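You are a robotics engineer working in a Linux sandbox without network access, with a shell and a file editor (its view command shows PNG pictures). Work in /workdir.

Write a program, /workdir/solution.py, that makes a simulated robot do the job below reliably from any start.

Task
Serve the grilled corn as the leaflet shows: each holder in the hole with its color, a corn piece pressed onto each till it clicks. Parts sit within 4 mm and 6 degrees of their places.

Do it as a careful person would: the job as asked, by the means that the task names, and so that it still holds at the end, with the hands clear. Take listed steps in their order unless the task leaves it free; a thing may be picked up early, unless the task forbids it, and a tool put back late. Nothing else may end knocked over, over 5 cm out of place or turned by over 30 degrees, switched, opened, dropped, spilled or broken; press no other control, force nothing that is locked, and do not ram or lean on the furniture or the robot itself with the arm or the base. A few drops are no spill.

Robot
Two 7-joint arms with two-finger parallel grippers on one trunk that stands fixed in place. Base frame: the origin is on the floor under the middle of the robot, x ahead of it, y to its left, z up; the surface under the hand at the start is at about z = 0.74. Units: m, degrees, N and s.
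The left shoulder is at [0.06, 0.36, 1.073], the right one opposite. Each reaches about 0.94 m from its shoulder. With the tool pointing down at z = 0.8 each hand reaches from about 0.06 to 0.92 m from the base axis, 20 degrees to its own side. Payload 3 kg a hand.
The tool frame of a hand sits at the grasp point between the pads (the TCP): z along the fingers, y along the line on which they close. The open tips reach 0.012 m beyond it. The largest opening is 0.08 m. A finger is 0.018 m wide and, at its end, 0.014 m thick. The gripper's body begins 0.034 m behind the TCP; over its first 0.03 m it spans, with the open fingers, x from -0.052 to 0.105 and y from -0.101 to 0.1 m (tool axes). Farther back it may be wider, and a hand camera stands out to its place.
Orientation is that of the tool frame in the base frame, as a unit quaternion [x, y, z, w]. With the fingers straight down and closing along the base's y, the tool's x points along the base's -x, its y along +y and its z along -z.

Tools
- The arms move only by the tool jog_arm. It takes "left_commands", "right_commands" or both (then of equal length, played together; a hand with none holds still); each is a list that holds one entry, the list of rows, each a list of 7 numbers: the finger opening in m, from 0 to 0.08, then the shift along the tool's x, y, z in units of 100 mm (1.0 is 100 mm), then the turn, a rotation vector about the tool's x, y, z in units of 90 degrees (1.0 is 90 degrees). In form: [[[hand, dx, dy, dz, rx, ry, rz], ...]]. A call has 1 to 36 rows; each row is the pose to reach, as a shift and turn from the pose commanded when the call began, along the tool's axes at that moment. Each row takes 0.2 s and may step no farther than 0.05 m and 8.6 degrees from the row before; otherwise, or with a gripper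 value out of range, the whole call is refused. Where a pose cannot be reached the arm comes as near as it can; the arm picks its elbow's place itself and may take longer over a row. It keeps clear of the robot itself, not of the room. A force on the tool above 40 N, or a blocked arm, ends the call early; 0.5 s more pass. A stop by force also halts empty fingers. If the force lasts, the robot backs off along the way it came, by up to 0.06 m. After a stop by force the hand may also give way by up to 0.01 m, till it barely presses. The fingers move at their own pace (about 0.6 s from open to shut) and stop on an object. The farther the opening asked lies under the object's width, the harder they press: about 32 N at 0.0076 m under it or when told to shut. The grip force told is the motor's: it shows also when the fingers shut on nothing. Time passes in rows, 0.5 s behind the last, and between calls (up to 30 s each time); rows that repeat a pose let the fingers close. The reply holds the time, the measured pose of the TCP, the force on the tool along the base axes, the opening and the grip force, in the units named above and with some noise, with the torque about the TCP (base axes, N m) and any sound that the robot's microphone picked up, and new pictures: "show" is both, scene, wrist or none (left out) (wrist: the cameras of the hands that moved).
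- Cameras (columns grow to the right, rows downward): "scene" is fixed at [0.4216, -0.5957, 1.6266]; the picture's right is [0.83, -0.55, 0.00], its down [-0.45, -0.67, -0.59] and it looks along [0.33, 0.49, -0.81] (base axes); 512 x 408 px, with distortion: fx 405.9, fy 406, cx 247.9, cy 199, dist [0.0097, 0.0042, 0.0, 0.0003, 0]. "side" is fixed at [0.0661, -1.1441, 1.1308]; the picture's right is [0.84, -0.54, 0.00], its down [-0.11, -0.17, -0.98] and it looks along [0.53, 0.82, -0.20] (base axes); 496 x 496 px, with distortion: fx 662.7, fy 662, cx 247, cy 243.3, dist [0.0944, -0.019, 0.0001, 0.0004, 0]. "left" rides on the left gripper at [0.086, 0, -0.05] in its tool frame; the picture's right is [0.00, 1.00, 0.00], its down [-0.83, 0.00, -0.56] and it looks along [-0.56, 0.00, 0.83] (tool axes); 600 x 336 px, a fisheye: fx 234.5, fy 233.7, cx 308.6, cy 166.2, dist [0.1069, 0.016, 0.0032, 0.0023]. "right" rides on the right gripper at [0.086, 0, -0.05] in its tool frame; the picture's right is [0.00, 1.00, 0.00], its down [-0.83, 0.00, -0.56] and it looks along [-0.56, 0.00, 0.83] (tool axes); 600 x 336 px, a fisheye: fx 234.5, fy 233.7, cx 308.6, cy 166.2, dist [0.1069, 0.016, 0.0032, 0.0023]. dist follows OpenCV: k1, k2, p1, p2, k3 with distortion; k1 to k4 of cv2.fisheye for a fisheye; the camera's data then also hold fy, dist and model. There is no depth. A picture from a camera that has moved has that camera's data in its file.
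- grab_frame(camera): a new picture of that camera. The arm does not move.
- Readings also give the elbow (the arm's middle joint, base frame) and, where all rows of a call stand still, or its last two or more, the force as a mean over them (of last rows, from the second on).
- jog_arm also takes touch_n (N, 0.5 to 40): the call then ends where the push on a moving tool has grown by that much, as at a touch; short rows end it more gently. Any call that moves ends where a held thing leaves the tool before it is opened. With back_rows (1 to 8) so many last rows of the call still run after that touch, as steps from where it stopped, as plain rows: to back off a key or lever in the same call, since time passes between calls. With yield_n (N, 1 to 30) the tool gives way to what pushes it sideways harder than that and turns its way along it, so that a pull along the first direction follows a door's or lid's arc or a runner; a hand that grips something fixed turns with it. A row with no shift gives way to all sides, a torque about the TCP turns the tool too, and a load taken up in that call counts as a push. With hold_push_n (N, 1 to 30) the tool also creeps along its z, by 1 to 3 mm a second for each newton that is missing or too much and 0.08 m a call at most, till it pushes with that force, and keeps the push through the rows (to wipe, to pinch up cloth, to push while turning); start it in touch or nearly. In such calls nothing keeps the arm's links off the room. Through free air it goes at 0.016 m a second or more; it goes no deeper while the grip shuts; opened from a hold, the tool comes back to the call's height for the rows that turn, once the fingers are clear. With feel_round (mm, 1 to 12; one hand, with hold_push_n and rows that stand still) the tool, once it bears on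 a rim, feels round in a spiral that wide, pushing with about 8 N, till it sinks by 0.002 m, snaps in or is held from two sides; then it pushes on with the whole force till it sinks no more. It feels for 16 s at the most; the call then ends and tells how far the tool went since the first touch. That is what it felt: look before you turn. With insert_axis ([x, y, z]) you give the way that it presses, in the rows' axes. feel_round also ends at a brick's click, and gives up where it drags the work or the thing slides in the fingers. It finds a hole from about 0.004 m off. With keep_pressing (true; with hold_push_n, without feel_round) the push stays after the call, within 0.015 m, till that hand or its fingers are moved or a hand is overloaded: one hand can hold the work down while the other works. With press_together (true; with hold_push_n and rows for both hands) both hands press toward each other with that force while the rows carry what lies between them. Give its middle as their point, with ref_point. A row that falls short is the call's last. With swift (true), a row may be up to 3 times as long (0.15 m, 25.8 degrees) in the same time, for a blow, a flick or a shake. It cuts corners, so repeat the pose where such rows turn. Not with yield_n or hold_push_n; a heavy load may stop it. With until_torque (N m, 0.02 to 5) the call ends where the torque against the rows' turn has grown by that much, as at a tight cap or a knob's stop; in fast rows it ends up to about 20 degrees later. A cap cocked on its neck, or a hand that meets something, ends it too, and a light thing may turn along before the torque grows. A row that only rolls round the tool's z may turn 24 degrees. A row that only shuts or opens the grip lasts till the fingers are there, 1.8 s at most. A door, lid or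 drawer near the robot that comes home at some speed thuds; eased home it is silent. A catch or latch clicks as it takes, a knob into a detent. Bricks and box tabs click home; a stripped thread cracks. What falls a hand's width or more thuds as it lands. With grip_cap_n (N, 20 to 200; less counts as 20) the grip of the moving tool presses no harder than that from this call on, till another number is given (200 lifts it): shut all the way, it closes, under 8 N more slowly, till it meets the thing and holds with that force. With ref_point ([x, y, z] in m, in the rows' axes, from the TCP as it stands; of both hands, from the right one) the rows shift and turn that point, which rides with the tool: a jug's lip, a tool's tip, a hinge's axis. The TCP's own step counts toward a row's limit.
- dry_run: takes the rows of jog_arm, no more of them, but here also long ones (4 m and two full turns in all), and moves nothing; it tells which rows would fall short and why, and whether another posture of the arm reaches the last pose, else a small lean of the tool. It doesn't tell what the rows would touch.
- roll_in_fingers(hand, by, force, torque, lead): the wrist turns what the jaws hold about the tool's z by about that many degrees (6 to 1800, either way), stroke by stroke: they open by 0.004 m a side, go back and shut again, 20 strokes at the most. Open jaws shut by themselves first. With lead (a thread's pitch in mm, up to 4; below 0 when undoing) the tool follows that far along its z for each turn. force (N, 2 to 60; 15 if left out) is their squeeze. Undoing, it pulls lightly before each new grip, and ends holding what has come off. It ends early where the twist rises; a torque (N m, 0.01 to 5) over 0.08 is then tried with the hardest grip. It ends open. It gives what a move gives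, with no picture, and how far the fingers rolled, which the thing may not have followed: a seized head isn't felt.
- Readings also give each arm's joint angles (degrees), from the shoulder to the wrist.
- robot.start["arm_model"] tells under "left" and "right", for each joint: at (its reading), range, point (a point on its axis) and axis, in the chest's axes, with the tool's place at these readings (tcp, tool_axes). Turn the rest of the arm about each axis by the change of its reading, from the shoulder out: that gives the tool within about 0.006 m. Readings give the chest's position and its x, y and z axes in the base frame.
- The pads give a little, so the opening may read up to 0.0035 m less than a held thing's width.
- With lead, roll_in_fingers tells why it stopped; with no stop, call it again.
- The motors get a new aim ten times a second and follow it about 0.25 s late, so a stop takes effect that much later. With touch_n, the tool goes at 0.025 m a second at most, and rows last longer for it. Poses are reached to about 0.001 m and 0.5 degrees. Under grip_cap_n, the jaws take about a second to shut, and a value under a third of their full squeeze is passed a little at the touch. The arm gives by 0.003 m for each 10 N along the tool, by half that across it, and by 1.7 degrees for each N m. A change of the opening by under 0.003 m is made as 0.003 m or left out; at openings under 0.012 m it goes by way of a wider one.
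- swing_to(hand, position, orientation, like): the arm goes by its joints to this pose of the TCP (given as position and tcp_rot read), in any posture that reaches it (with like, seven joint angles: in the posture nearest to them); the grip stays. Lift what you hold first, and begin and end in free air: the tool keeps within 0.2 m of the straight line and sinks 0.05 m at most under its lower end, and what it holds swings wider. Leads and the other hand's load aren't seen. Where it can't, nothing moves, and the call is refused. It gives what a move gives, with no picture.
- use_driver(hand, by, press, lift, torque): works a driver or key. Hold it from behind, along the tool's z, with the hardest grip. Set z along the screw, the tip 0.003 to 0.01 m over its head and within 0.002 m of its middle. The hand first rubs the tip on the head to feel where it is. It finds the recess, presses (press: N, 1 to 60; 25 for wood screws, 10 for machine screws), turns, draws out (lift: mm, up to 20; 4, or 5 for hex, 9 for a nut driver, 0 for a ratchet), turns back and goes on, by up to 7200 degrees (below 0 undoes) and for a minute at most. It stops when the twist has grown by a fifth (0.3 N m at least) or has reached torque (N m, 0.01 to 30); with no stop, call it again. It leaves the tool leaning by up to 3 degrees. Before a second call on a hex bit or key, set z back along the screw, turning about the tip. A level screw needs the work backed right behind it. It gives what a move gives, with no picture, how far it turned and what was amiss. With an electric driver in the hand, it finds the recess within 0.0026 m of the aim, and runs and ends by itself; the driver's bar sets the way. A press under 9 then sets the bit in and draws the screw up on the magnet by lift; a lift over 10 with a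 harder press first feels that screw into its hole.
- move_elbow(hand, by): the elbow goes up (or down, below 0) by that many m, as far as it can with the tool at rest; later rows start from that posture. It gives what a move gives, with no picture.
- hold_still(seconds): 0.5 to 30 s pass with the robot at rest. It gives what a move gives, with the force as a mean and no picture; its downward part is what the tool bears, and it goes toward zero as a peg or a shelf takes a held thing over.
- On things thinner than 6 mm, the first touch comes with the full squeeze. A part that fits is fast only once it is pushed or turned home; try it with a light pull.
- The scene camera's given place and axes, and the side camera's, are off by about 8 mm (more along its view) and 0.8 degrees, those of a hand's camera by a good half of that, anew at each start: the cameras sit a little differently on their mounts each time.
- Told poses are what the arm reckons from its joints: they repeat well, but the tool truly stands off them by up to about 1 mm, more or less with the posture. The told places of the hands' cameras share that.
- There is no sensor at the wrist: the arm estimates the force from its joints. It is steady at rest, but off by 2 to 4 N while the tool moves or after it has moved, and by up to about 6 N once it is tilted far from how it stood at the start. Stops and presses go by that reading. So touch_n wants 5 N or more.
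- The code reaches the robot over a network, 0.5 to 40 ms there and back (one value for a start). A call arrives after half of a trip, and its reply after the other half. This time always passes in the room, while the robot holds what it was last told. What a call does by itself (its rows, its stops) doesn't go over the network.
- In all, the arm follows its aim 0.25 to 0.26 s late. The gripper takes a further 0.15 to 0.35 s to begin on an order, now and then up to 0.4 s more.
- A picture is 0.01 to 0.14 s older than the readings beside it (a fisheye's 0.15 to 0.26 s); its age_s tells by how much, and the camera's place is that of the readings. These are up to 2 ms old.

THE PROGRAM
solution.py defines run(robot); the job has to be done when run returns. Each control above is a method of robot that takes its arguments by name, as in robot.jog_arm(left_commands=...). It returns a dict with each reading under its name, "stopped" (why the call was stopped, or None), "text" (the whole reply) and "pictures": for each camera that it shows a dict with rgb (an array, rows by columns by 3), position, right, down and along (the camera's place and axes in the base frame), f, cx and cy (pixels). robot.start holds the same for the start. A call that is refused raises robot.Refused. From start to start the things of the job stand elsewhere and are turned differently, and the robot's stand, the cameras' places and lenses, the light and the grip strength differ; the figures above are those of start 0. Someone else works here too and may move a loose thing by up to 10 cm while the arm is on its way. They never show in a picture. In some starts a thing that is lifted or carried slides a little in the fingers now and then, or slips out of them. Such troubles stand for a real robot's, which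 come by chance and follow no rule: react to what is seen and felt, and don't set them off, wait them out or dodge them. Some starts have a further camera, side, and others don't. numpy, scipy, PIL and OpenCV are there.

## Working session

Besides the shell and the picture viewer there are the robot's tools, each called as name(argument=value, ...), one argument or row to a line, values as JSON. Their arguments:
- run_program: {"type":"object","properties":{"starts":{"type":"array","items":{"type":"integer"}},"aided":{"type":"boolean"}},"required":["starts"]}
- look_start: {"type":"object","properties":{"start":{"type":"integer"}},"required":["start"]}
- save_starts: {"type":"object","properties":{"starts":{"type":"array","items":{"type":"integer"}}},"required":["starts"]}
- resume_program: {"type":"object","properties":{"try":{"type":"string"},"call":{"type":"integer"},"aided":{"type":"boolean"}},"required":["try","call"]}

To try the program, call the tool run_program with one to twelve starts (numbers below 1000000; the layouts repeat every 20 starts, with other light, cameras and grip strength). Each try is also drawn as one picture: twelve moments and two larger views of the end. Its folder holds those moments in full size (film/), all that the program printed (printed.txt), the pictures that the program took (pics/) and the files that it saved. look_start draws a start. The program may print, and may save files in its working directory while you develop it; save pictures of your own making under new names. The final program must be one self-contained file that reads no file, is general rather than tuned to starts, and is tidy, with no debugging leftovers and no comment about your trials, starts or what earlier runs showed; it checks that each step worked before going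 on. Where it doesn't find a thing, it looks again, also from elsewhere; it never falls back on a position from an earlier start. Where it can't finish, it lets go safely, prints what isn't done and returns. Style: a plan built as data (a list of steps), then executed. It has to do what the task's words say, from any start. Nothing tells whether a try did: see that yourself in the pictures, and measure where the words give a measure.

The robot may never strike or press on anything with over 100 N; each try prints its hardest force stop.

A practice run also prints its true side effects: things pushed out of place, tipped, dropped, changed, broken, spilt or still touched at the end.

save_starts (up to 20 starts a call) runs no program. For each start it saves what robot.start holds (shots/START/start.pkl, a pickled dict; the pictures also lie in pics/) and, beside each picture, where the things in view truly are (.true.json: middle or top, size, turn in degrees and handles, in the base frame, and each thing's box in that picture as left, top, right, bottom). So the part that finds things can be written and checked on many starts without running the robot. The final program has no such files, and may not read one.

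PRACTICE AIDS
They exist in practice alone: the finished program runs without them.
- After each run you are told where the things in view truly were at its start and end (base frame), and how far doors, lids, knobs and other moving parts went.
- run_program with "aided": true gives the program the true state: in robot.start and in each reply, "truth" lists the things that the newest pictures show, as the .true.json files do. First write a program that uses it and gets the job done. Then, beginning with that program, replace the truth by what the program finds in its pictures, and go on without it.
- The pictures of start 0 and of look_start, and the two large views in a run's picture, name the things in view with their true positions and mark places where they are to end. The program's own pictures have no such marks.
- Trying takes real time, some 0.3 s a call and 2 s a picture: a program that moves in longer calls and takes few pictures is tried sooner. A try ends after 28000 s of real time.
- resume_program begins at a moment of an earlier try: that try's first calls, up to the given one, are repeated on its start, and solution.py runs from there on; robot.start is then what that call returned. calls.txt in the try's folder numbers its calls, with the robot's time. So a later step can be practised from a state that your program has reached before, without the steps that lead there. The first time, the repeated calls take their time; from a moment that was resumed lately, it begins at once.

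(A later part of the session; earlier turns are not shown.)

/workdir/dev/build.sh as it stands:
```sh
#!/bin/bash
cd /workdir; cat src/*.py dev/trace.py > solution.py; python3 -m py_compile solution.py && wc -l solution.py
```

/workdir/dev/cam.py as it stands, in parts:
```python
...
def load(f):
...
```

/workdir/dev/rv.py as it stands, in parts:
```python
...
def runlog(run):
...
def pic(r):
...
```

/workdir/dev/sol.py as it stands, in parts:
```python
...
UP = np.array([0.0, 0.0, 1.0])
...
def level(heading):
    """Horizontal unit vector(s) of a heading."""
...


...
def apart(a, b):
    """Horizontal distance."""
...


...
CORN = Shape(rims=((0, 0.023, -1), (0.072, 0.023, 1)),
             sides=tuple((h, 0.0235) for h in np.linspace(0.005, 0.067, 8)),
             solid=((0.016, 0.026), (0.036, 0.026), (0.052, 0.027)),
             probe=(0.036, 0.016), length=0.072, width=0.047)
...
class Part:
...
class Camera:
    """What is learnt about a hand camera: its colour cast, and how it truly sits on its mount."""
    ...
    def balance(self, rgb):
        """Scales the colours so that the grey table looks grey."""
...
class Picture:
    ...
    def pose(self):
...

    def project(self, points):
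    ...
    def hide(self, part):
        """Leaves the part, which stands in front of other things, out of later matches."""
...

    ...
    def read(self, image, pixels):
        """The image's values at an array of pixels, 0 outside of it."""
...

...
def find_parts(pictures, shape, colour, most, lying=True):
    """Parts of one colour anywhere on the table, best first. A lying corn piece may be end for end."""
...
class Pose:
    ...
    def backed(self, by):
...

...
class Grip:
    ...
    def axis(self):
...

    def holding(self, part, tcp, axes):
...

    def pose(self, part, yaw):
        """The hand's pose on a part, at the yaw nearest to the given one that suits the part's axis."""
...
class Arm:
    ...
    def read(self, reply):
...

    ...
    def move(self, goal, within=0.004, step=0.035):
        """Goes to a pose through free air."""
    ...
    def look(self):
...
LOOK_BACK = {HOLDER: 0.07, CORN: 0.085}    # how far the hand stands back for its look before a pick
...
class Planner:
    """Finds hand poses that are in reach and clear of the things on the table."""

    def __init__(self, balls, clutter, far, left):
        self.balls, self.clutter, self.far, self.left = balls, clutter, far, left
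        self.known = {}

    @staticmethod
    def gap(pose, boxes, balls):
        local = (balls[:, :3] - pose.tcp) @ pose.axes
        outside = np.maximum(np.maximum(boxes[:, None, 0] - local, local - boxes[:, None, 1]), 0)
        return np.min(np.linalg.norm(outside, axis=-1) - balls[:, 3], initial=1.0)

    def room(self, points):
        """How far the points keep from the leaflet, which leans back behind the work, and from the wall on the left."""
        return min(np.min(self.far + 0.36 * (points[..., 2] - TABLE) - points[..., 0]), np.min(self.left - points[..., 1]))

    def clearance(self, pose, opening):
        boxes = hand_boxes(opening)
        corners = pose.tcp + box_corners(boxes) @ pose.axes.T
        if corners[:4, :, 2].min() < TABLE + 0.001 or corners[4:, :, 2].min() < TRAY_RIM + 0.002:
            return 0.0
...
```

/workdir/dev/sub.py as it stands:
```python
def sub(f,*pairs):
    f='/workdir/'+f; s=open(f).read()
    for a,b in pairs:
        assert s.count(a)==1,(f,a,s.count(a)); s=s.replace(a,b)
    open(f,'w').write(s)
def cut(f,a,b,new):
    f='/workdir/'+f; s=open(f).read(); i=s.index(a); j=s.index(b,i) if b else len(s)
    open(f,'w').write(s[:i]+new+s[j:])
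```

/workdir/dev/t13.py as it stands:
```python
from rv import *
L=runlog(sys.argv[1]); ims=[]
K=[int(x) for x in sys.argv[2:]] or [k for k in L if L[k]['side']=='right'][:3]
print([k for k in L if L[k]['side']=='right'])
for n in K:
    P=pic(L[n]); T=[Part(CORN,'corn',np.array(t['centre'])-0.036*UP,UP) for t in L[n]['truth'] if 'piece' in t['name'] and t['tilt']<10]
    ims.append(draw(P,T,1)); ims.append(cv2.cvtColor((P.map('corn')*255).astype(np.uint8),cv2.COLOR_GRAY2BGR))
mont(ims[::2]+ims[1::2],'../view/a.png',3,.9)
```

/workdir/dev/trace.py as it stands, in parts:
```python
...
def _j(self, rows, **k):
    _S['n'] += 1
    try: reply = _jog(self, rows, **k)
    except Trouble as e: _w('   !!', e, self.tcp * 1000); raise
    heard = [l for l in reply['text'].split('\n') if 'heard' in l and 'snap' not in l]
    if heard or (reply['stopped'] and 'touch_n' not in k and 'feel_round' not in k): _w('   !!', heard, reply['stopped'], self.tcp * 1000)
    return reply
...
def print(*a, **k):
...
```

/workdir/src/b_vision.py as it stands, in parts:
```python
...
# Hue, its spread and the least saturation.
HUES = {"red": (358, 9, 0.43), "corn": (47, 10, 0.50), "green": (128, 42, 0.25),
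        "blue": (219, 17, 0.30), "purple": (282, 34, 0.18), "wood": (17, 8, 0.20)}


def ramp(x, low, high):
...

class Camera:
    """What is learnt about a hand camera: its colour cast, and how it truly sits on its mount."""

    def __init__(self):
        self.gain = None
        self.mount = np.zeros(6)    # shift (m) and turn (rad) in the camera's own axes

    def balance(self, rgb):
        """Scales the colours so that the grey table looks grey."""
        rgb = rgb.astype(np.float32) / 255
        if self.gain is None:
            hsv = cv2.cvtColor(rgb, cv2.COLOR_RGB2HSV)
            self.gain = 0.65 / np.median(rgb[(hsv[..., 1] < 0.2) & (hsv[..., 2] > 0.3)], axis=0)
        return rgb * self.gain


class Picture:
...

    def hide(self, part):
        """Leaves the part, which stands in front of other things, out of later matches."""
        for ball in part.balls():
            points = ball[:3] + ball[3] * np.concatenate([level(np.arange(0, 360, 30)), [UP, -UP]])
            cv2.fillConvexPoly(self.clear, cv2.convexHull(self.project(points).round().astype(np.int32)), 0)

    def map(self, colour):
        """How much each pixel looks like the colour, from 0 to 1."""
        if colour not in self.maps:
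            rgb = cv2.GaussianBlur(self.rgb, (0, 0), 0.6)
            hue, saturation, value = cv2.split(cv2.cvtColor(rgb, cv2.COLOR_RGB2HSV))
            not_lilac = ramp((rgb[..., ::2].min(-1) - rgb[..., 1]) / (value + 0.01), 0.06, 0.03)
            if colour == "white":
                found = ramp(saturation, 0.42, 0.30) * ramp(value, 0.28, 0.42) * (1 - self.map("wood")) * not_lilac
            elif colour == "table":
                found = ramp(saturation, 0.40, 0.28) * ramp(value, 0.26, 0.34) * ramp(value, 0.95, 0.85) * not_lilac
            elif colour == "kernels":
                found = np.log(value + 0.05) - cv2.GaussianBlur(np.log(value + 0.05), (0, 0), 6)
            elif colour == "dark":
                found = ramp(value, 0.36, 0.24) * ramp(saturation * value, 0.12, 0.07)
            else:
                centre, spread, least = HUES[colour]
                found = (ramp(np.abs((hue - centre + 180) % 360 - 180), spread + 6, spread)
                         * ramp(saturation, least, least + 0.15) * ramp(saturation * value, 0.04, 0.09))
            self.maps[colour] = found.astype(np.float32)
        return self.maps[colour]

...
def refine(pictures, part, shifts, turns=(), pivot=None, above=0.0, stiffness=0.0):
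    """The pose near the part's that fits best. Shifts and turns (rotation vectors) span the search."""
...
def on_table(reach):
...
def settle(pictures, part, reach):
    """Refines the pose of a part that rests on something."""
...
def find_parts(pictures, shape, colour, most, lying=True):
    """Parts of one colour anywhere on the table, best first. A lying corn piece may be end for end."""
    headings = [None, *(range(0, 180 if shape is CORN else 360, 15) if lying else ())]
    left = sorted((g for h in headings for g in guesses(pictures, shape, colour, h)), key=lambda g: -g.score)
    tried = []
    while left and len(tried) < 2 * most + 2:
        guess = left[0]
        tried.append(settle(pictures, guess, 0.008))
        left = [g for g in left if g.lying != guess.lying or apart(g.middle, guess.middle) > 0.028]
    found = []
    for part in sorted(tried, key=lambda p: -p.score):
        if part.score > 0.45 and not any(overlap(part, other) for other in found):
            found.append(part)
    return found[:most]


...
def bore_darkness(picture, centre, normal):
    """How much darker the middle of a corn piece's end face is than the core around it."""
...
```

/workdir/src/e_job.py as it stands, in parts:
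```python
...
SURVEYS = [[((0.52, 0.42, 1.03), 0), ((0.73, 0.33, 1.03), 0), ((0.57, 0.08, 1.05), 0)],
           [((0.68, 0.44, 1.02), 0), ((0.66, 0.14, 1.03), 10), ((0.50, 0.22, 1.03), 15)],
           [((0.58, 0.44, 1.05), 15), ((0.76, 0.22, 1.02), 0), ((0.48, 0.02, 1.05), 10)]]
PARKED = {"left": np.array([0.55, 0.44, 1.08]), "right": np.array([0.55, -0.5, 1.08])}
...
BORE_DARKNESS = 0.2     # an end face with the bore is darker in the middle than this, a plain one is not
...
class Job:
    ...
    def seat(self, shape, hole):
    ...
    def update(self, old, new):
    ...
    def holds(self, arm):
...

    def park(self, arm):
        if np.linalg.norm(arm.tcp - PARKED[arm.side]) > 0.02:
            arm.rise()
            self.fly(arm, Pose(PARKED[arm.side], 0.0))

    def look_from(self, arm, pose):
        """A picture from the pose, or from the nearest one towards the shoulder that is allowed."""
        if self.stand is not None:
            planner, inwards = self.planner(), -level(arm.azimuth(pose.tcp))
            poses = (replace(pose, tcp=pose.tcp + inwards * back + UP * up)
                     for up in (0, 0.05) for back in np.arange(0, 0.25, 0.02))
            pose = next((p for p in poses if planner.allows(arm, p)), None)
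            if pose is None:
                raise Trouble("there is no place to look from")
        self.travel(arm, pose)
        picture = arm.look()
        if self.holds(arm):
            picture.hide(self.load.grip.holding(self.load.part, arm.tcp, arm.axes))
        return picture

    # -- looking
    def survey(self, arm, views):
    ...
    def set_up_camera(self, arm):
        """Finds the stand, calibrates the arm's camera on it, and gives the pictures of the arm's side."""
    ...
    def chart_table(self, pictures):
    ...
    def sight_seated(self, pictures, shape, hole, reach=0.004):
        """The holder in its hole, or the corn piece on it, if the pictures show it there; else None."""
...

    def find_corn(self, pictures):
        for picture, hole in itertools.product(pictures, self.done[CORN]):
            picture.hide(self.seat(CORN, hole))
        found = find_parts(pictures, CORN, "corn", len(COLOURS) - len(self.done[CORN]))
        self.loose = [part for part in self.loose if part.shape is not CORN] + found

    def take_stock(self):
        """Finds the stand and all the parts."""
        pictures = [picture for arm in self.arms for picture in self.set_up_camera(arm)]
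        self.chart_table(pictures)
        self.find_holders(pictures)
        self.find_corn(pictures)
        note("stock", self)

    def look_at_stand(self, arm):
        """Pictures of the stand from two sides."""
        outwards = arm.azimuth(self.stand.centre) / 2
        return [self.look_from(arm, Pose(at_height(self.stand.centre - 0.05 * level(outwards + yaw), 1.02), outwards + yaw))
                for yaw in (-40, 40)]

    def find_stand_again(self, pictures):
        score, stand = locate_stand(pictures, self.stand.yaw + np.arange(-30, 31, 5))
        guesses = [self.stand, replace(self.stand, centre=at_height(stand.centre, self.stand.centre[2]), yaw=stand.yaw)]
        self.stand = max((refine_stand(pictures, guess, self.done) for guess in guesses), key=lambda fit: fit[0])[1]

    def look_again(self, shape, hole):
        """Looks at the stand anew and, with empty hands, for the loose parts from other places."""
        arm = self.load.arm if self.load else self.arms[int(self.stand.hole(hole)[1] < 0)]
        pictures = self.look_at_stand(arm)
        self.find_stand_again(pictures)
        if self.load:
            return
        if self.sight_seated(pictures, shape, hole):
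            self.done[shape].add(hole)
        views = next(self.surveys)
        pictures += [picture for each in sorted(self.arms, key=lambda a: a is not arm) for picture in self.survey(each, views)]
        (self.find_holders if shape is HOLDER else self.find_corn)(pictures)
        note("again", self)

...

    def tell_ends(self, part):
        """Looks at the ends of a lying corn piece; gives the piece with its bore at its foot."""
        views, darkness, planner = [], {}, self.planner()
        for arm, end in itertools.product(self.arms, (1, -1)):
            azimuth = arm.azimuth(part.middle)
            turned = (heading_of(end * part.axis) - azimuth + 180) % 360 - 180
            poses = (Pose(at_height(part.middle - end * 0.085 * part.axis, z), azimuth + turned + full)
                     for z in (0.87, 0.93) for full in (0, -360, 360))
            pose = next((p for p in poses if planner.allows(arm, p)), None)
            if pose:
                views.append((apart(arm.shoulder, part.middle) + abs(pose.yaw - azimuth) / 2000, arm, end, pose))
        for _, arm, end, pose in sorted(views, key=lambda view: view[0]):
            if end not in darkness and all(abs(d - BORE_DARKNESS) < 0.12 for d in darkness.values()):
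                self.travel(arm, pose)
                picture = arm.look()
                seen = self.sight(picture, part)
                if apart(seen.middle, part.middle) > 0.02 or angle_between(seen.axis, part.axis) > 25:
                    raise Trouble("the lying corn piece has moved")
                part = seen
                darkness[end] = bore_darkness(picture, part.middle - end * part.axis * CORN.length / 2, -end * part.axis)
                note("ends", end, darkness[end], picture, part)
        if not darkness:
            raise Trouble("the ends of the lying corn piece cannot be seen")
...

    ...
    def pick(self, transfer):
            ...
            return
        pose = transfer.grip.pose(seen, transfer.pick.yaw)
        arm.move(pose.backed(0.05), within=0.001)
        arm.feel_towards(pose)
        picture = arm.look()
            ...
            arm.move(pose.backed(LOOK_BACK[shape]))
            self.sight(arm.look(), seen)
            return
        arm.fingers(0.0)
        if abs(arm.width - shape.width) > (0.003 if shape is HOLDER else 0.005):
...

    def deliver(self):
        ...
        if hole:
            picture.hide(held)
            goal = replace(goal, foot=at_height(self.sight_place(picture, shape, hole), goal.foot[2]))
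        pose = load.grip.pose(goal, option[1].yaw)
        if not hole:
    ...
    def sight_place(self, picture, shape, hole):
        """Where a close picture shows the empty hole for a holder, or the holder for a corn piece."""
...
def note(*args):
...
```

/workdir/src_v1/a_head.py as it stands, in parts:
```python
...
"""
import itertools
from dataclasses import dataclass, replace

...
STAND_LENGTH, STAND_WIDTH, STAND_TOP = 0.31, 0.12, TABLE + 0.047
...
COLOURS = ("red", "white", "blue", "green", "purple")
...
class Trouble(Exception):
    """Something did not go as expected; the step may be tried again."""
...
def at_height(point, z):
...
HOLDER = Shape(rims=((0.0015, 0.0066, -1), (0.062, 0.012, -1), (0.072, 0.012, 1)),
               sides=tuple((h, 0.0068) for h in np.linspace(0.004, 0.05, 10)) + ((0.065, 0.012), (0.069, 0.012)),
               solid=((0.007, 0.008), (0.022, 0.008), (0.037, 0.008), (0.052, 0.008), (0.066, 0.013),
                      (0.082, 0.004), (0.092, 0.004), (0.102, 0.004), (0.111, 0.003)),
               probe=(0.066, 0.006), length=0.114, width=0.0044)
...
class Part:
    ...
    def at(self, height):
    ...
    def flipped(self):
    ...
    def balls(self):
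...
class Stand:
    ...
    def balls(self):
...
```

View /workdir/view/a.png

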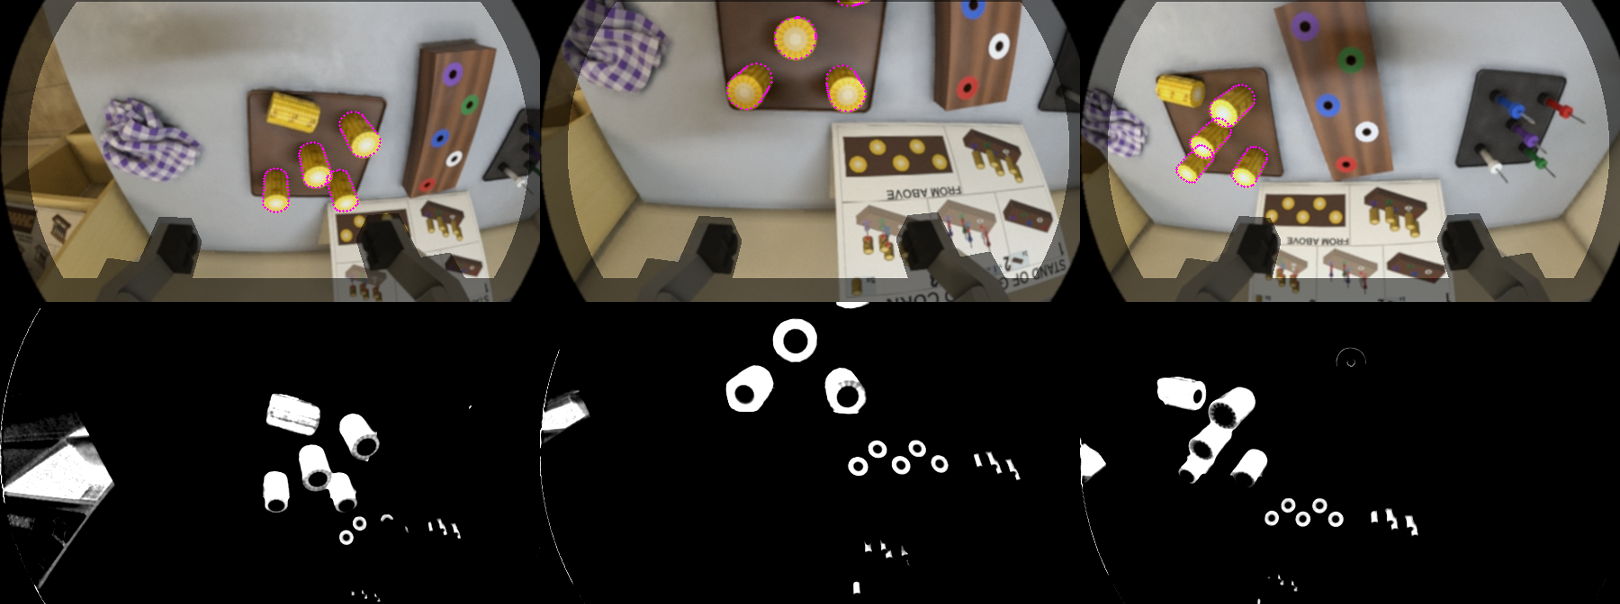

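```bash
cd /workdir/dev; cat > t14.py <<'E'
from rv import *
for run in ('010_start16','011_start18','014_start26','014_start7','014_start4','014_start28'):
    L=runlog(run); A=[];C=[]
    for k in list(L)[:60]:
        r=L[k]
        if 'file' not in r: continue
        P=pic(r)
        for t in [t for t in r['truth'] if 'piece' in t['name'] and t['tilt']<10]:
            c=np.array(t['centre'])
            if np.linalg.norm(c-P.pose()[0])>0.45 or np.linalg.norm(c-P.tcp)<.05: continue
            for rad,out in ((0.018,A),(0.006,C)):
                px=P.project(c+0.036*UP+rad*level(np.arange(0,360,20)))
                if P.read(P.clear,px).min()<1: continue
                raw=np.median(P.read(P.shot['rgb'].astype(np.float32),px),0); hsv=cv2.cvtColor(np.median(P.read(P.rgb,px),0)[None,None],cv2.COLOR_RGB2HSV)[0,0]
                out.append([k,*raw,*hsv])
    A=np.array(A); C=np.array(C); print(run,len(A)); print(A[np.argsort(A[:,5])[:5]]); print('core',np.percentile(C[:,1:],[2,50,98],axis=0))
import pickle
for s in range(20):
    st=pickle.load(open(f'/workdir/shots/{s}/start.pkl','rb')); o=[]
    for side in ('left','right'):
        c=Camera(); c.balance(st['pictures'][side]['rgb']); o.append(c.gain)
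    print(s,*o)
E
python3 t14.py
```

```text
010_start16 49
[[247.   251.65 231.87  74.33  54.17   0.7    0.96]
 [249.   131.23 100.96  38.25  41.     0.7    0.5 ]
 [247.   252.52 237.89  72.42  56.02   0.7    0.97]
 [ 23.   253.97 217.92  70.83  48.91   0.71   0.97]
 [ 85.   228.36 189.29  62.14  46.36   0.72   1.17]]
core [[ 65.29  49.13  12.84  39.53   0.13   0.25]
 [215.89 198.99 155.38  44.79   0.26   0.97]
 [255.   254.57 217.03  64.68   0.85   1.19]]
011_start18 74
[[ 78.   213.15 171.43  60.36  46.51   0.69   0.96]
 [ 71.   224.8  180.83  61.3   46.74   0.7    1.01]
 [ 12.   225.49 180.78  58.79  46.75   0.71   1.01]
 [161.   183.08 138.99  44.61  44.02   0.72   0.8 ]
 [ 25.   229.18 181.43  54.61  47.     0.73   1.  ]]
core [[151.08 120.66  60.82  42.27   0.19   0.67]
 [213.82 189.93 143.68  45.48   0.25   0.95]
 [241.06 214.59 164.61  47.2    0.59   1.07]]
014_start26 49
[[ 25.   254.41 253.65 131.57  64.28   0.45   0.75]
 [ 29.   253.87 253.57 131.45  64.51   0.45   0.75]
 [ 25.   254.51 254.09 131.04  64.42   0.45   0.75]
 [ 25.   254.69 254.59 128.63  64.48   0.47   0.75]
 [ 33.   254.09 253.12 124.72  63.93   0.48   0.75]]
core [[254.38 244.46 191.49  65.84   0.04   0.74]
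 [255.   254.58 213.3   93.73   0.1    0.88]
 [255.   255.   248.6  208.31   0.18   0.92]]
014_start7 87
[[239.   254.67 254.37 119.69  63.1    0.51   0.93]
 [ 33.   254.81 250.59 116.07  61.27   0.51   0.92]
 [237.   253.99 244.11 114.29  58.61   0.52   0.9 ]
 [ 33.   254.87 248.37 113.56  60.21   0.52   0.91]
 [ 64.   230.93 210.33 108.03  48.56   0.52   0.89]]
core [[200.35 171.52 118.09  39.79   0.04   0.71]
 [254.43 245.58 200.19  53.2    0.17   0.93]
 [255.   255.   234.72 107.05   0.38   0.98]]
014_start4 61
[[116.   253.45 235.52  97.43  53.7    0.58   0.9 ]
 [116.   254.21 242.54  95.15  56.38   0.59   0.9 ]
 [ 35.   253.81 235.47  92.45  53.78   0.6    0.9 ]
 [ 70.   251.15 224.46  90.35  50.41   0.6    0.89]
 [ 33.   253.   232.02  88.2   52.9    0.62   0.89]]
core [[149.1  108.9   23.98  41.43   0.05   0.53]
 [254.83 247.61 187.01  54.9    0.19   0.91]
 [255.   255.   221.09  75.43   0.81   1.14]]
014_start28 52
[[ 33.   248.54 208.07  77.24  48.61   0.66   0.98]
 [214.   229.99 187.96  70.58  46.82   0.67   0.91]
 [114.   245.5  206.35  71.91  47.52   0.69   1.  ]
 [100.   234.24 194.32  62.42  47.08   0.72   0.95]
 [ 16.   229.8  191.83  61.    47.54   0.72   0.93]]
core [[184.51 160.03 110.88  42.52   0.16   0.73]
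 [240.62 220.96 169.8   46.77   0.25   0.96]
 [254.99 246.56 196.1   63.22   0.35   1.02]]
0 [0.95 0.96 0.98] [0.96 0.94 0.99]
1 [1.18 1.2  1.28] [1.06 1.1  1.18]
2 [1.49 1.48 1.49] [1.22 1.23 1.27]
3 [0.98 1.04 1.12] [1.1  1.15 1.18]
4 [1.07 1.08 1.16] [0.82 0.83 0.91]
5 [1.27 1.28 1.29] [1.1  1.1  1.14]
6 [1.15 1.22 1.32] [1.07 1.12 1.21]
7 [0.91 0.9  0.92] [0.84 0.86 0.91]
8 [1.1  1.1  1.16] [1.15 1.22 1.33]
9 [1.28 1.35 1.38] [1.32 1.4  1.49]
10 [1.05 1.1  1.18] [0.9  0.93 0.96]
11 [1.16 1.18 1.26] [1.02 1.07 1.16]
12 [1.12 1.14 1.25] [1.02 1.05 1.13]
13 [1.34 1.37 1.44] [1.19 1.24 1.28]
14 [1.36 1.31 1.33] [1.24 1.22 1.27]
15 [1.15 1.1  1.08] [1.34 1.28 1.27]
16 [1.34 1.35 1.36] [1.04 1.05 1.06]
17 [1.33 1.27 1.25] [1.06 1.04 1.05]
18 [1.36 1.44 1.51] [1.15 1.23 1.32]
19 [1.18 1.23 1.31] [1.11 1.15 1.26]
```

```bash
cd /workdir/dev; cat > t15.py <<'E'
from rv import *
for run in sys.argv[1:]:
    L=runlog(run); last={}
    print(run)
    for k in list(L)[:110]:
        r=L[k]
        for t in r['truth']:
            c=np.array(t['centre'])
            if 'piece' in t['name']: continue
            if t['name'] in last and np.linalg.norm(c-last[t['name']])>.006 and np.linalg.norm(c-r['p'])>.09 and 'corn' not in t['name']: print(k,t['name'],last[t['name']]*1000,c*1000,r['p']*1000)
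            last[t['name']]=c
    print({t['name'] for k in L for t in L[k]['truth']})
    seen=[]
    for k in list(L)[:110]:
        r=L[k]
        for t in r['truth']:
            c=np.array(t['centre'])
            if 'piece' in t['name'] and c[2]<.8 and not any(np.linalg.norm(c-s)<.012 for s in seen): seen.append(c); print('  ',k,t['name'],c*1000,t['tilt'],'tcp',r['p']*1000)
E
python3 t15.py 014_start7 014_start26 014_start28 011_start26 011_start28 | cut -c1-260; grep -n -B3 -A3 "no longer" ../runs/014_start7/trace.txt ../runs/014_start4/trace.txt| cut -c1-200
```

```text
014_start7
{'purple corn holder', 'corn stand', 'brown prep tray', 'red corn holder', 'napkin', 'corn leaflet', 'grilled corn piece', 'white corn holder', 'blue corn holder', 'black prep tray', 'green corn holder'}
   5 grilled corn piece [ 737. -291.  780.] 0 tcp [ 520.   419.5 1030.6]
   5 grilled corn piece [ 731. -423.  780.] 0 tcp [ 520.   419.5 1030.6]
   5 grilled corn piece [ 668. -354.  780.] 0 tcp [ 520.   419.5 1030.6]
   5 grilled corn piece [ 605. -285.  780.] 0 tcp [ 520.   419.5 1030.6]
   5 grilled corn piece [ 574. -396.  768.] 90 tcp [ 520.   419.5 1030.6]
   163 grilled corn piece [ 666. -281.  780.] 0 tcp [ 739.  -292.3  794.2]
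   237 grilled corn piece [ 678. -330.  780.] 0 tcp [ 561.2  -73.8 1019.1]
014_start26
{'purple corn holder', 'corn stand', 'brown prep tray', 'red corn holder', 'napkin', 'corn leaflet', 'grilled corn piece', 'white corn holder', 'blue corn holder', 'black prep tray', 'green corn holder'}
   5 grilled corn piece [ 702. -249.  780.] 0 tcp [ 520.2  420.  1030.5]
   5 grilled corn piece [ 721. -379.  780.] 0 tcp [ 520.2  420.  1030.5]
   5 grilled corn piece [ 646. -323.  780.] 0 tcp [ 520.2  420.  1030.5]
   5 grilled corn piece [ 572. -268.  780.] 0 tcp [ 520.2  420.  1030.5]
   5 grilled corn piece [ 613. -400.  768.] 90 tcp [ 520.2  420.  1030.5]
   162 grilled corn piece [ 479. -358.  764.] 90 tcp [ 562.9 -359.6  823.8]
   194 grilled corn piece [ 559. -267.  780.] 0 tcp [ 538.1 -358.7  803.2]
   221 grilled corn piece [ 547. -265.  780.] 0 tcp [ 536.1 -359.2  801.6]
   316 grilled corn piece [ 535. -264.  780.] 0 tcp [ 530.6 -359.1  796.1]
   332 grilled corn piece [ 690. -244.  780.] 0 tcp [ 526.8 -358.7  793.8]
014_start28
{'purple corn holder', 'corn stand', 'brown prep tray', 'red corn holder', 'napkin', 'corn leaflet', 'grilled corn piece', 'white corn holder', 'blue corn holder', 'black prep tray', 'green corn holder'}
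   5 grilled corn piece [ 734. -274.  780.] 0 tcp [ 519.7  420.8 1030. ]
   5 grilled corn piece [ 734. -406.  780.] 0 tcp [ 519.7  420.8 1030. ]
   5 grilled corn piece [ 668. -340.  780.] 0 tcp [ 519.7  420.8 1030. ]
   5 grilled corn piece [ 602. -274.  780.] 0 tcp [ 519.7  420.8 1030. ]
   5 grilled corn piece [ 493. -335.  764.] 90 tcp [ 519.7  420.8 1030. ]
   214 grilled corn piece [ 697. -330.  780.] 0 tcp [ 734.5 -407.9  879.1]
   264 grilled corn piece [ 449. -238.  776.] 0 tcp [ 450.1 -239.9  877.4]
011_start26
{'purple corn holder', 'corn stand', 'brown prep tray', 'red corn holder', 'napkin', 'corn leaflet', 'grilled corn piece', 'white corn holder', 'blue corn holder', 'black prep tray', 'green corn holder'}
   5 grilled corn piece [ 702. -249.  780.] 0 tcp [ 470.   420.4 1030.4]
   5 grilled corn piece [ 721. -379.  780.] 0 tcp [ 470.   420.4 1030.4]
   5 grilled corn piece [ 646. -323.  780.] 0 tcp [ 470.   420.4 1030.4]
   5 grilled corn piece [ 572. -268.  780.] 0 tcp [ 470.   420.4 1030.4]
   5 grilled corn piece [ 613. -400.  768.] 90 tcp [ 470.   420.4 1030.4]
011_start28
{'purple corn holder', 'corn stand', 'brown prep tray', 'red corn holder', 'napkin', 'corn leaflet', 'grilled corn piece', 'white corn holder', 'blue corn holder', 'black prep tray', 'green corn holder'}
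   5 grilled corn piece [ 734. -274.  780.] 0 tcp [ 470.6  419.9 1030.3]
   5 grilled corn piece [ 734. -406.  780.] 0 tcp [ 470.6  419.9 1030.3]
   5 grilled corn piece [ 668. -340.  780.] 0 tcp [ 470.6  419.9 1030.3]
   5 grilled corn piece [ 602. -274.  780.] 0 tcp [ 470.6  419.9 1030.3]
   5 grilled corn piece [ 493. -335.  764.] 90 tcp [ 470.6  419.9 1030.3]
../runs/014_start7/trace.txt-52-  277 #158   top -0.09
../runs/014_start7/trace.txt-53-  284 #163   there corn@[ 734.6 -286.3  778. ] sc -0.03 err [68.6 -5.3 -2. ] tilt 0/0 [-4.9  5.7  0. ]
../runs/014_start7/trace.txt-54-  285 #165   sight corn@[ 719.5 -273.5  778. ] sc -0.71 err [53.5  7.5 -2. ] tilt 0/0 shift [-19.9  18.5   0. ]
../runs/014_start7/trace.txt:55:  285 #165 PRINT fetch: the corn part is no longer where it was
../runs/014_start7/trace.txt-56-  296 #171   seated corn@[ 721.2 -103.6  865.3] sc -0.77 err [ 55.2 177.4  85.3] tilt 0/0 shift [-6.4 -6.5  0. ] 0.00
../runs/014_start7/trace.txt-57-  320 #187 again [605.  -97.6 787.3] 192.0 
../runs/014_start7/trace.txt-58-            corn@[ 574.9 -396.   765.5] L74 sc 0.83 err [ 0.9 -0.  -2.5] tilt 90/90 
--
../runs/014_start4/trace.txt-109-  606 #321   setdown [0.4 0.3 1.8] [3.4, -0.5, 1.3] (True,)
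../runs/014_start4/trace.txt-110-  609 #323 TRANSFER right corn lean 0 pick yaw 0 pitch 0 -> red [ 558.2 -210.   865.2] 
../runs/014_start4/trace.txt-111-  619 #329   sight corn@[ 491.  -378.6  776. ] sc -1.00 err [ 63.  -44.6   0. ] tilt 0/0 shift [-19.  -18.6   0. ]
../runs/014_start4/trace.txt:112:  619 #329 PRINT fetch: the corn part is no longer where it was
../runs/014_start4/trace.txt-113-  630 #335   seated corn@[ 555.9 -212.1  865.2] sc -1.00 err [-73.1  30.9   0.2] tilt 0/0 shift [-2.6 -2.3  0. ] 0.04
../runs/014_start4/trace.txt-114-  657 #350 again [ 680.9 -204.1  787.2] 14.4 
../runs/014_start4/trace.txt-115-            corn@[ 428.4 -331.7  778. ] sc 0.88 err [0.4 2.3 2. ] tilt 0/0
```

```bash
cd /workdir/dev; cat > e.py <<'E'
from sub import *
sub('src/b_vision.py',
('''HUES = {"red": (358, 9, 0.43), "corn": (47, 10, 0.50), "green": (128, 42, 0.25),
        "blue": (219, 17, 0.30), "purple": (282, 34, 0.18), "wood": (17, 8, 0.20)}
''','''HUES = {"red": (358, 9, 0.43), "green": (128, 42, 0.25), "blue": (219, 17, 0.30), "purple": (282, 34, 0.18),
        "wood": (17, 8, 0.20), "yellow": (47, 10, 0.50), "lemon": (58, 12, 0.22)}
'''),
('''class Camera:
''','''def with_round_holes_filled(found):
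    contours, tree = cv2.findContours((found > 0.8).astype(np.uint8), cv2.RETR_CCOMP, cv2.CHAIN_APPROX_NONE)
    for i, contour in enumerate(contours):
        if tree[0, i, 3] >= 0 and cv2.contourArea(contour) > 0.8 * cv2.contourArea(cv2.convexHull(contour)):
            cv2.fillPoly(found, [contour], 1.0)
    return found


class Camera:
'''),
('''            elif colour == "kernels":
''','''            elif colour == "corn":    # where it is over-exposed it looks lemon; its pale core counts too
                glare = ramp(self.shot["rgb"][..., 0].astype(np.float32), 232, 246)
                found = with_round_holes_filled(np.maximum(self.map("yellow"), glare * self.map("lemon")))
            elif colour == "kernels":
'''))
E
python3 e.py; python3 t13.py 014_start7 29 33 239 241 244 246; cp ../view/a.png ../view/b.png;  python3 t13.py 014_start26 25 29 33
```

```text
[27, 29, 31, 33, 35, 37, 39, 41, 92, 96, 103, 110, 158, 163, 165, 169, 171, 174, 177, 179, 191, 194, 199, 206, 210, 213, 219, 226, 229, 237, 239, 241, 244, 246, 258, 260]
[25, 27, 29, 31, 33, 35, 37, 40, 143, 145, 148, 153, 162, 167, 169, 171, 176, 178, 180, 185, 187, 189, 194, 196, 198, 203, 205, 207, 212, 214, 216, 221, 223, 225, 229, 231, 233, 236, 238, 240, 244, 246, 248, 251, 253, 255, 258, 260, 262, 265, 267, 269, 274, 276, 278, 281, 283, 285, 288, 290, 292, 295, 297, 299, 302, 304, 306, 309, 311, 313, 316, 318, 320, 323, 325, 327, 332, 334, 336, 340, 342, 344, 348, 350, 352, 355, 357, 359, 363, 365, 367, 369, 372, 374, 376, 379, 381, 383, 386, 388, 390, 393, 395, 397, 400, 402, 404, 407, 409, 411, 416, 418, 420, 423, 425, 427, 430, 432, 434, 437, 439, 441, 444, 446, 448, 453, 455, 457, 460, 462, 464, 467, 469, 471, 475, 477, 479, 482, 484, 486, 491, 493, 495, 498, 500, 502, 506, 508, 510, 515, 517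, 519, 523, 525, 527, 530, 532, 534, 537, 539, 541, 544, 546, 548, 551, 553, 555, 558, 560, 562, 566, 568, 570, 573, 575, 577, 582, 584, 586, 589, 591, 593, 596, 598, 600, 603, 605, 607, 610, 612, 614, 619, 621, 623, 626, 628, 630, 633, 635, 637, 641, 643, 645, 649, 651, 653, 656, 658, 660, 665, 667, 669, 673, 675, 677, 680, 682, 684, 687, 689, 691, 695, 697, 699, 703, 705, 707, 710, 712, 714, 717, 719, 721, 725, 727, 729, 733, 735, 737, 741, 743, 745, 748, 750, 752, 755, 757, 759, 763, 765, 767, 771, 773, 775, 778, 780, 782, 785, 787, 789, 792, 794, 796, 799, 801, 803, 806, 808, 810, 814, 816, 818, 822, 824, 826, 831, 833, 835, 838, 840, 842, 845, 847, 849, 852, 854, 856, 860, 862, 864, 868, 870, 872, 875, 877, 879, 882, 884, 886, 891, 893, 895, 898, 900, 902, 905, 907, 909, 912, 914, 916, 921, 923, 925, 928, 930, 932, 936, 938, 940, 944, 946, 948, 952, 954, 956, 959, 961, 963, 967, 969, 971, 975, 977, 979, 982, 984, 986, 989, 991, 993, 998, 1000, 1002, 1005, 1007, 1009, 1013, 1015, 1017, 1020, 1022, 1024, 1027, 1029, 1031, 1035, 1037, 1039, 1042, 1044, 1046, 1049, 1051, 1053, 1057, 1059, 1061, 1064, 1066, 1068, 1071, 1073, 1075, 1079, 1081, 1083, 1086, 1088, 1090, 1093, 1095, 1097, 1102, 1104, 1106, 1110, 1112, 1114, 1117, 1119, 1121, 1125, 1127, 1129, 1132, 1134, 1136, 1139, 1141, 1143, 1147, 1149, 1151, 1154, 1156, 1158, 1161, 1163, 1165, 1168, 1170, 1172, 1175, 1177, 1179, 1182, 1184, 1186, 1189, 1191, 1193, 1196, 1198, 1200, 1203, 1205, 1207, 1211, 1213, 1215, 1219, 1221, 1223, 1226, 1228, 1230, 1233, 1235, 1237, 1242, 1244, 1246, 1251, 1253, 1255, 1259, 1261, 1263, 1267, 1269, 1271, 1274, 1276]
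```

View /workdir/view/a.png

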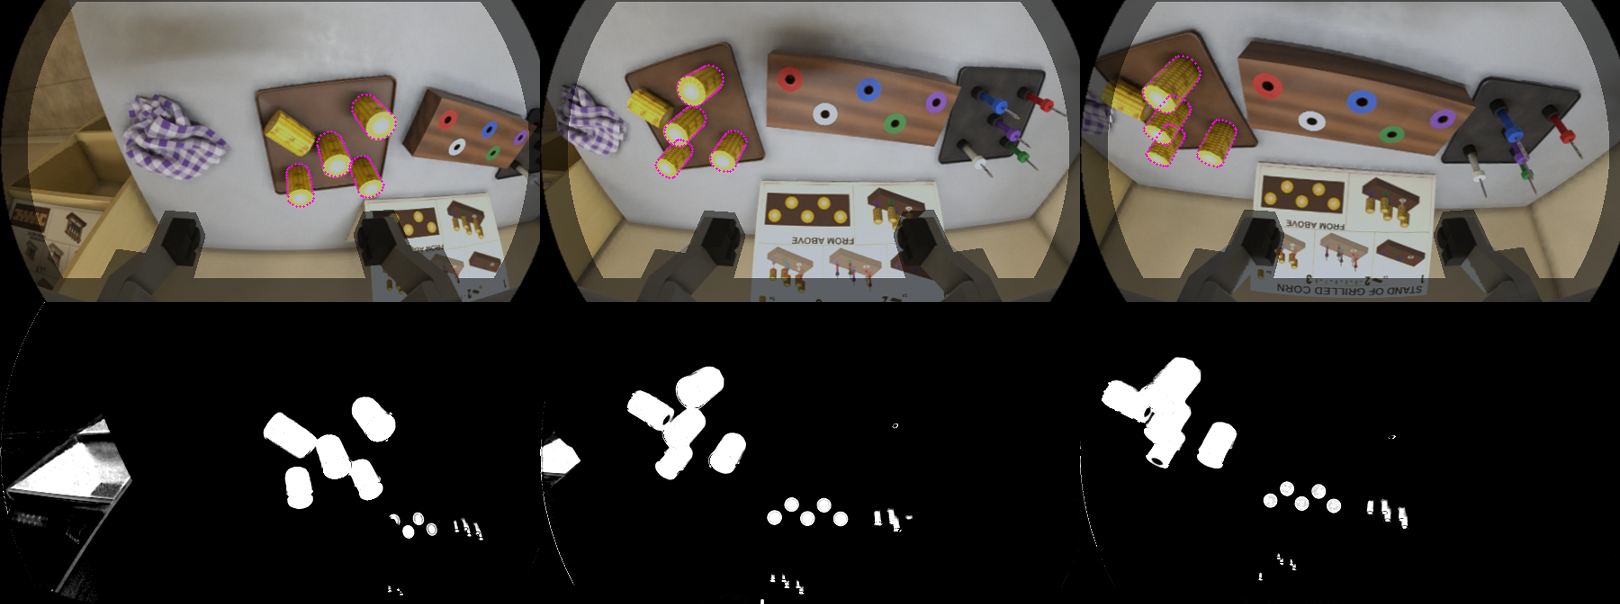

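```bash
cd /workdir/dev; sed -i '/^print(\[k/d' t13.py; cat > t16.py <<'E'
from rv import *
def ev(run,K,most=8):
    L=runlog(run); K=K or [k for k in L if L[k]['side']=='right'][:3]+[k for k in L if L[k]['side']=='left'][:3]
    P=[pic(L[k]) for k in K]; t=time.time()
    T={}
    for k in K:
        for x in L[k]['truth']:
            if 'piece' in x['name']: T[tuple(x['centre'])]=x
    T=list(T.values())
    for x in T:
        if x['centre'][2]>.85:
            for p in P: p.hide(Part(CORN,'corn',np.array(x['centre'])-.036*UP,UP))
    o=''
    for f in find_parts(P,CORN,'corn',most):
        k=min(T,key=lambda t:apart(t['centre'],f.middle))
        o+=' | %s%s %.0f %.2f'%('L' if f.lying else 'U','l' if k['tilt']>10 else 'u',apart(f.middle,k['centre'])*1000,f.score)
    print(run,K[0],sum(x['centre'][2]<.85 for x in T),o,'t %.1f'%(time.time()-t))
if __name__=='__main__':
    for run in ('010_start16','011_start18','014_start26','014_start7','014_start4','014_start28'): ev(run,None)
    ev('014_start7',[169,171,174,177,179]); ev('014_start7',[237,239,241,244,246]); ev('014_start7',[165]); ev('014_start7',[158]); ev('014_start28',[214]); ev('014_start4',[329])
E
python3 t16.py; python3 t3.py | grep -v red | cut -c1-250
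```

```text
010_start16 23 5  | Ll 1 0.99 | Uu 0 0.96 | Uu 0 0.93 | Uu 1 0.84 | Uu 0 0.81 t 9.0
011_start18 23 5  | Uu 0 0.93 | Uu 0 0.87 | Ll 1 0.84 | Uu 2 0.76 | Uu 1 0.75 t 11.1
014_start26 25 5  | Uu 2 0.94 | Uu 3 0.91 | Uu 2 0.89 | Ll 2 0.82 | Uu 1 0.80 t 8.8
014_start7 27 5  | Uu 0 0.90 | Ll 1 0.88 | Uu 1 0.86 | Uu 1 0.83 | Uu 1 0.82 t 4.9
014_start4 27 5  | Uu 2 0.99 | Uu 1 0.89 | Uu 3 0.89 | Uu 3 0.79 | Ll 3 0.76 t 5.8
014_start28 25 5  | Ll 1 0.91 | Uu 1 0.91 | Uu 1 0.91 | Uu 1 0.83 | Uu 1 0.80 t 4.6
014_start7 169 5  | Ll 1 0.91 | Uu 1 0.86 | Uu 1 0.84 | Uu 2 0.83 | Uu 2 0.79 t 4.4
014_start7 237 3  | Ll 1 0.98 | Uu 1 0.80 | Uu 1 0.78 t 3.0
014_start7 165 5  | Uu 2 0.89 | Uu 3 0.86 | Lu 9 0.68 t 0.7
014_start7 158 5  | Uu 2 0.90 | Uu 3 0.86 | Uu 3 0.79 t 0.7
014_start28 214 2  | Uu 8 0.94 t 0.3
014_start4 329 1  t 0.2
    | Uu [ 2.2 -0. ] 0.89 | Uu [ 1.9 -0.5] 0.87 | Ll [ 2.1 -0.4] 0.85 147/145 | Uu [ 3.1 -0.7] 0.84 | Uu [ 2.  -1.2] 0.82 t 2.9
    | Ll [-0.4 -1.3] 0.97 118/-60 | Uu [ 0.1 -0.8] 0.95 | Uu [ 0.9 -2.7] 0.90 | Uu [ 1.4 -2.3] 0.86 | Uu [-0.3 -2.6] 0.81 t 3.6
    | Uu [ 0.7 -2. ] 0.96 | Uu [ 1.2 -1.6] 0.87 | Uu [ 1.4 -3.6] 0.84 | Ll [-1.2  1.4] 0.79 56/55 | Uu [ 2.1 -3. ] 0.78 t 5.3
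    | Uu [1.5 0.8] 0.95 | Ll [4.1 0.4] 0.93 169/78 | Uu [2.2 3. ] 0.92 | Uu [2.7 2.1] 0.80 | Uu [2.8 1.5] 0.77 t 5.2
    | Ll [ 1.3 -1.2] 0.82 120/-59 | Uu [ 0.8 -0.5] 0.82 | Uu [ 0.4 -0.5] 0.79 | Uu [ 2.1 -1.2] 0.70 | Uu [ 1.5 -1. ] 0.66 t 5.5
    | Uu [ 2.1 -0.1] 0.93 | Ll [1.1 1.4] 0.87 -1/-9 | Uu [1.5 0. ] 0.87 | Uu [ 2.6 -0.5] 0.85 | Uu [ 4.  -1.7] 0.74 t 4.8
    | Uu [ 1.4 -0.3] 0.96 | Uu [ 2.1 -0.1] 0.95 | Uu [1.4 0.2] 0.94 | Ll [2.  0.1] 0.91 108/-70 | Uu [ 2.1 -0.3] 0.89 t 4.2
    | Uu [ 0.9 -0.1] 0.95 | Uu [ 0.5 -0.8] 0.94 | Ll [ 1.3 -1.9] 0.88 80/-100 | Uu [ 1.4 -0.9] 0.84 | Uu [ 1.2 -0.9] 0.80 t 5.5
```

```bash
cd /workdir/dev; cat sub.py; cat > e.py <<'E'
from sub import *
f='src/e_job.py'
cut(f,'    def find_corn(self, pictures):','    def look_at_stand','''    def find_corn(self, pictures):
        """Looks for the loose corn pieces: on the table or, not clicked home, on a holder."""
        perched = [self.seat(CORN, hole) for hole in self.done[HOLDER] - self.done[CORN] if self.sight_seated(pictures, CORN, hole)]
        on_stand = perched + [self.seat(CORN, hole) for hole in self.done[CORN]]
        found = find_parts([picture.without(on_stand) for picture in pictures], CORN, "corn", len(COLOURS) - len(on_stand))
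        self.loose = [part for part in self.loose if part.shape is not CORN] + perched + found

    def survey_anew(self):
        views = next(self.surveys)
        return [picture for arm in sorted(self.arms, key=self.is_parked) for picture in self.survey(arm, views)]

    def find_loose(self, shape, pictures):
        """Finds the loose parts of one kind, looking from more places while any is missing."""
        for further in range(len(SURVEYS)):
            if further:
                pictures = pictures + self.survey_anew()
            (self.find_holders if shape is HOLDER else self.find_corn)(pictures)
            if sum(part.shape is shape for part in self.loose) + len(self.done[shape]) == len(COLOURS):
                return

    def take_stock(self):
        """Finds the stand and all the parts."""
        pictures = [picture for arm in self.arms for picture in self.set_up_camera(arm)]
        self.chart_table(pictures)
        for shape in (HOLDER, CORN):
            self.find_loose(shape, pictures)
        note("stock", self)

''')
cut(f,'        if self.sight_seated(pictures, shape, hole):\n','    def tell_ends','''        fast = shape is HOLDER or sum(each.clicks for each in self.arms) > len(self.done[CORN])
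        if fast and self.sight_seated(pictures, shape, hole):
            self.done[shape].add(hole)
        self.find_loose(shape, pictures + self.survey_anew())
        note("again", self)

    def sight(self, picture, part):
        """The part as a close picture shows it."""
        seen = settle([picture], part, 0.012)
        note("sight", picture, part, seen)
        if seen.score < 0.55:
            raise Trouble(f"the {part.colour} part is no longer where it was")
        if seen.shape is CORN and seen.axis[2] > 0.7 and bore_darkness(picture, seen.at(CORN.length), UP) > BORE_DARKNESS:
            seen = seen.flipped()
        return self.update(part, seen)

''')
sub(f,('''    def park(self, arm):
        if np.linalg.norm(arm.tcp - PARKED[arm.side]) > 0.02:
''','''    @staticmethod
    def is_parked(arm):
        return np.linalg.norm(arm.tcp - PARKED[arm.side]) < 0.02

    def park(self, arm):
        if not self.is_parked(arm):
'''),
('''        picture = arm.look()
        if self.holds(arm):
            picture.hide(self.load.grip.holding(self.load.part, arm.tcp, arm.axes))
        return picture
''','''        return arm.look().without([self.load.grip.holding(self.load.part, arm.tcp, arm.axes)] if self.holds(arm) else [])
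'''),
('''            picture.hide(held)
            goal = replace(goal, foot=at_height(self.sight_place(picture, shape, hole), goal.foot[2]))
''','''            goal = replace(goal, foot=at_height(self.sight_place(picture.without([held]), shape, hole), goal.foot[2]))
'''),
('''        arm.move(pose.backed(0.05), within=0.001)
''','''        arm.move(pose.backed(LOOK_BACK[shape] - 0.01), within=0.001)
'''),
('''            self.sight(arm.look(), seen)
            return
''','''            raise Trouble(f"the {part.colour} part is not between the fingers")
'''))
f='src/b_vision.py'
sub(f,('''    def hide(self, part):
        """Leaves the part, which stands in front of other things, out of later matches."""
        for ball in part.balls():
            points = ball[:3] + ball[3] * np.concatenate([level(np.arange(0, 360, 30)), [UP, -UP]])
            cv2.fillConvexPoly(self.clear, cv2.convexHull(self.project(points).round().astype(np.int32)), 0)
''','''    def without(self, parts):
        """The picture with these parts, which stand in front of other things, left out of all matches."""
        rest = copy.copy(self)
        rest.clear = self.clear.copy()
        for ball in (ball for part in parts for ball in part.balls()):
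            points = ball[:3] + ball[3] * np.concatenate([level(np.arange(0, 360, 30)), [UP, -UP]])
            cv2.fillConvexPoly(rest.clear, cv2.convexHull(self.project(points).round().astype(np.int32)), 0)
        return rest
'''),
('if part.score > 0.45 and not any','if part.score > 0.5 and not any'))
sub('src/a_head.py',('import itertools\n','import copy\nimport itertools\n'))
sub('dev/trace.py',("""    _S['n'] += 1
""","""    _S['n'] += 1
    if _S['n'] > 750: raise RuntimeError('too many calls')
"""))
sub('dev/t16.py',('''for p in P: p.hide(Part(CORN,'corn',np.array(x['centre'])-.036*UP,UP))''','''P=[p.without([Part(CORN,'corn',np.array(x['centre'])-.036*UP,UP)]) for p in P]'''))
E
python3 e.py; cat t11.py; cat > t17.py <<'E'
from rv import *
# false positives of sight_seated(CORN) on empty holders, from survey pictures
for run,K in (('014_start7',[169,171,174,177,179]),('014_start7',[237,239,241,244,246])):
    L=runlog(run); P=[pic(L[k]) for k in K]
    t=[t for t in L[K[0]]['truth'] if 'stand' in t['name']][0]; st=Stand(at_height(t['centre'],STAND_TOP),t['yaw'],COLOURS)
    print([round(refine(P,st.seat(CORN,h,'corn'),on_table(.004)).score,2) for h in COLOURS])
E
python3 t17.py
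```

```text
def sub(f,*pairs):
    f='/workdir/'+f; s=open(f).read()
    for a,b in pairs:
        assert s.count(a)==1,(f,a,s.count(a)); s=s.replace(a,b)
    open(f,'w').write(s)
def cut(f,a,b,new):
    f='/workdir/'+f; s=open(f).read(); i=s.index(a); j=s.index(b,i) if b else len(s)
    open(f,'w').write(s[:i]+new+s[j:])
from ev import *
import json
def job_for(s):
    class R: start=pickle.load(open(f'../shots/{s}/start.pkl','rb'))
    T={}
    for f in glob.glob(f'../shots/{s}/pics/*.true.json'):
        J=json.load(open(f)); J=J if isinstance(J,list) else J.get('things',J)
        for t in J: T[(t['name'],tuple(t['centre']))]=t
    T=list(T.values()); job=Job(R)
    t=[t for t in T if 'stand' in t['name']][0]; job.stand=Stand(at_height(t['centre'],STAND_TOP),t['yaw'],COLOURS)
    for t in T:
        c=np.array(t['centre'])
        if 'holder' in t['name']: job.loose.append(Part(HOLDER,t['name'].split()[0],c-.057*UP,UP,.9))
        if 'piece' in t['name']: job.loose.append(Part(CORN,'corn',*resting(CORN,c,None if c[2]>.772 else t['yaw']),.9,True))
    job.bare[:]=1; job.flat[:]=1
    for t in T:
        if 'tray' in t['name'] or 'stand' in t['name'] or 'napkin' in t['name']:
            loc=(job.grid-t['centre'])@turn(UP,t.get('yaw',0)); h=(.155,.06) if 'stand' in t['name'] else (.11,.11)
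            job.bare[(abs(loc[...,0])<h[0])&(abs(loc[...,1])<h[1])]=0
    job.bare[job.grid[...,0]<.33]=0
    return job
def play(job,shape,hole):
    out=''
    for _ in range(5):
        t0=time.time()
        try: t=job.choose(shape,hole)
        except Trouble as e: return out+' FAIL'
        pl=job.planner(t.part).best_pose(t.arm,t.goal,t.grip,False)[1]
        out+=f" {t.arm.side[0]}{t.grip.lean}({t.pick.yaw:.0f}>{pl.yaw:.0f})"+('' if time.time()-t0<5 else '[%.0fs]'%(time.time()-t0)); job.loose.remove(t.part)
        if t.hole==hole: job.done[shape].add(hole); return out+';'
        job.loose.append(t.goal)
    return out+' LOOP'
if __name__=='__main__':
  for s in map(int,sys.argv[1:]):
    job=job_for(s); o=''; n=[sum(p.shape is x for p in job.loose) for x in (HOLDER,CORN)]
    for shape,holes in [(sh,job.holes_for(sh)) for sh in (HOLDER,CORN)]:
        for h in holes: o+=play(job,shape,h)
        o+=' |'
    print(s,' '.join(x for x in o.replace('|','').split(';') if x.count('(')>1),flush=True)
[np.float32(-0.91), np.float32(-1.0), np.float32(-1.0), np.float32(-1.0), np.float32(-1.0)]
[np.float32(0.86), np.float32(0.9), np.float32(-0.88), np.float32(-1.0), np.float32(-1.0)]
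```

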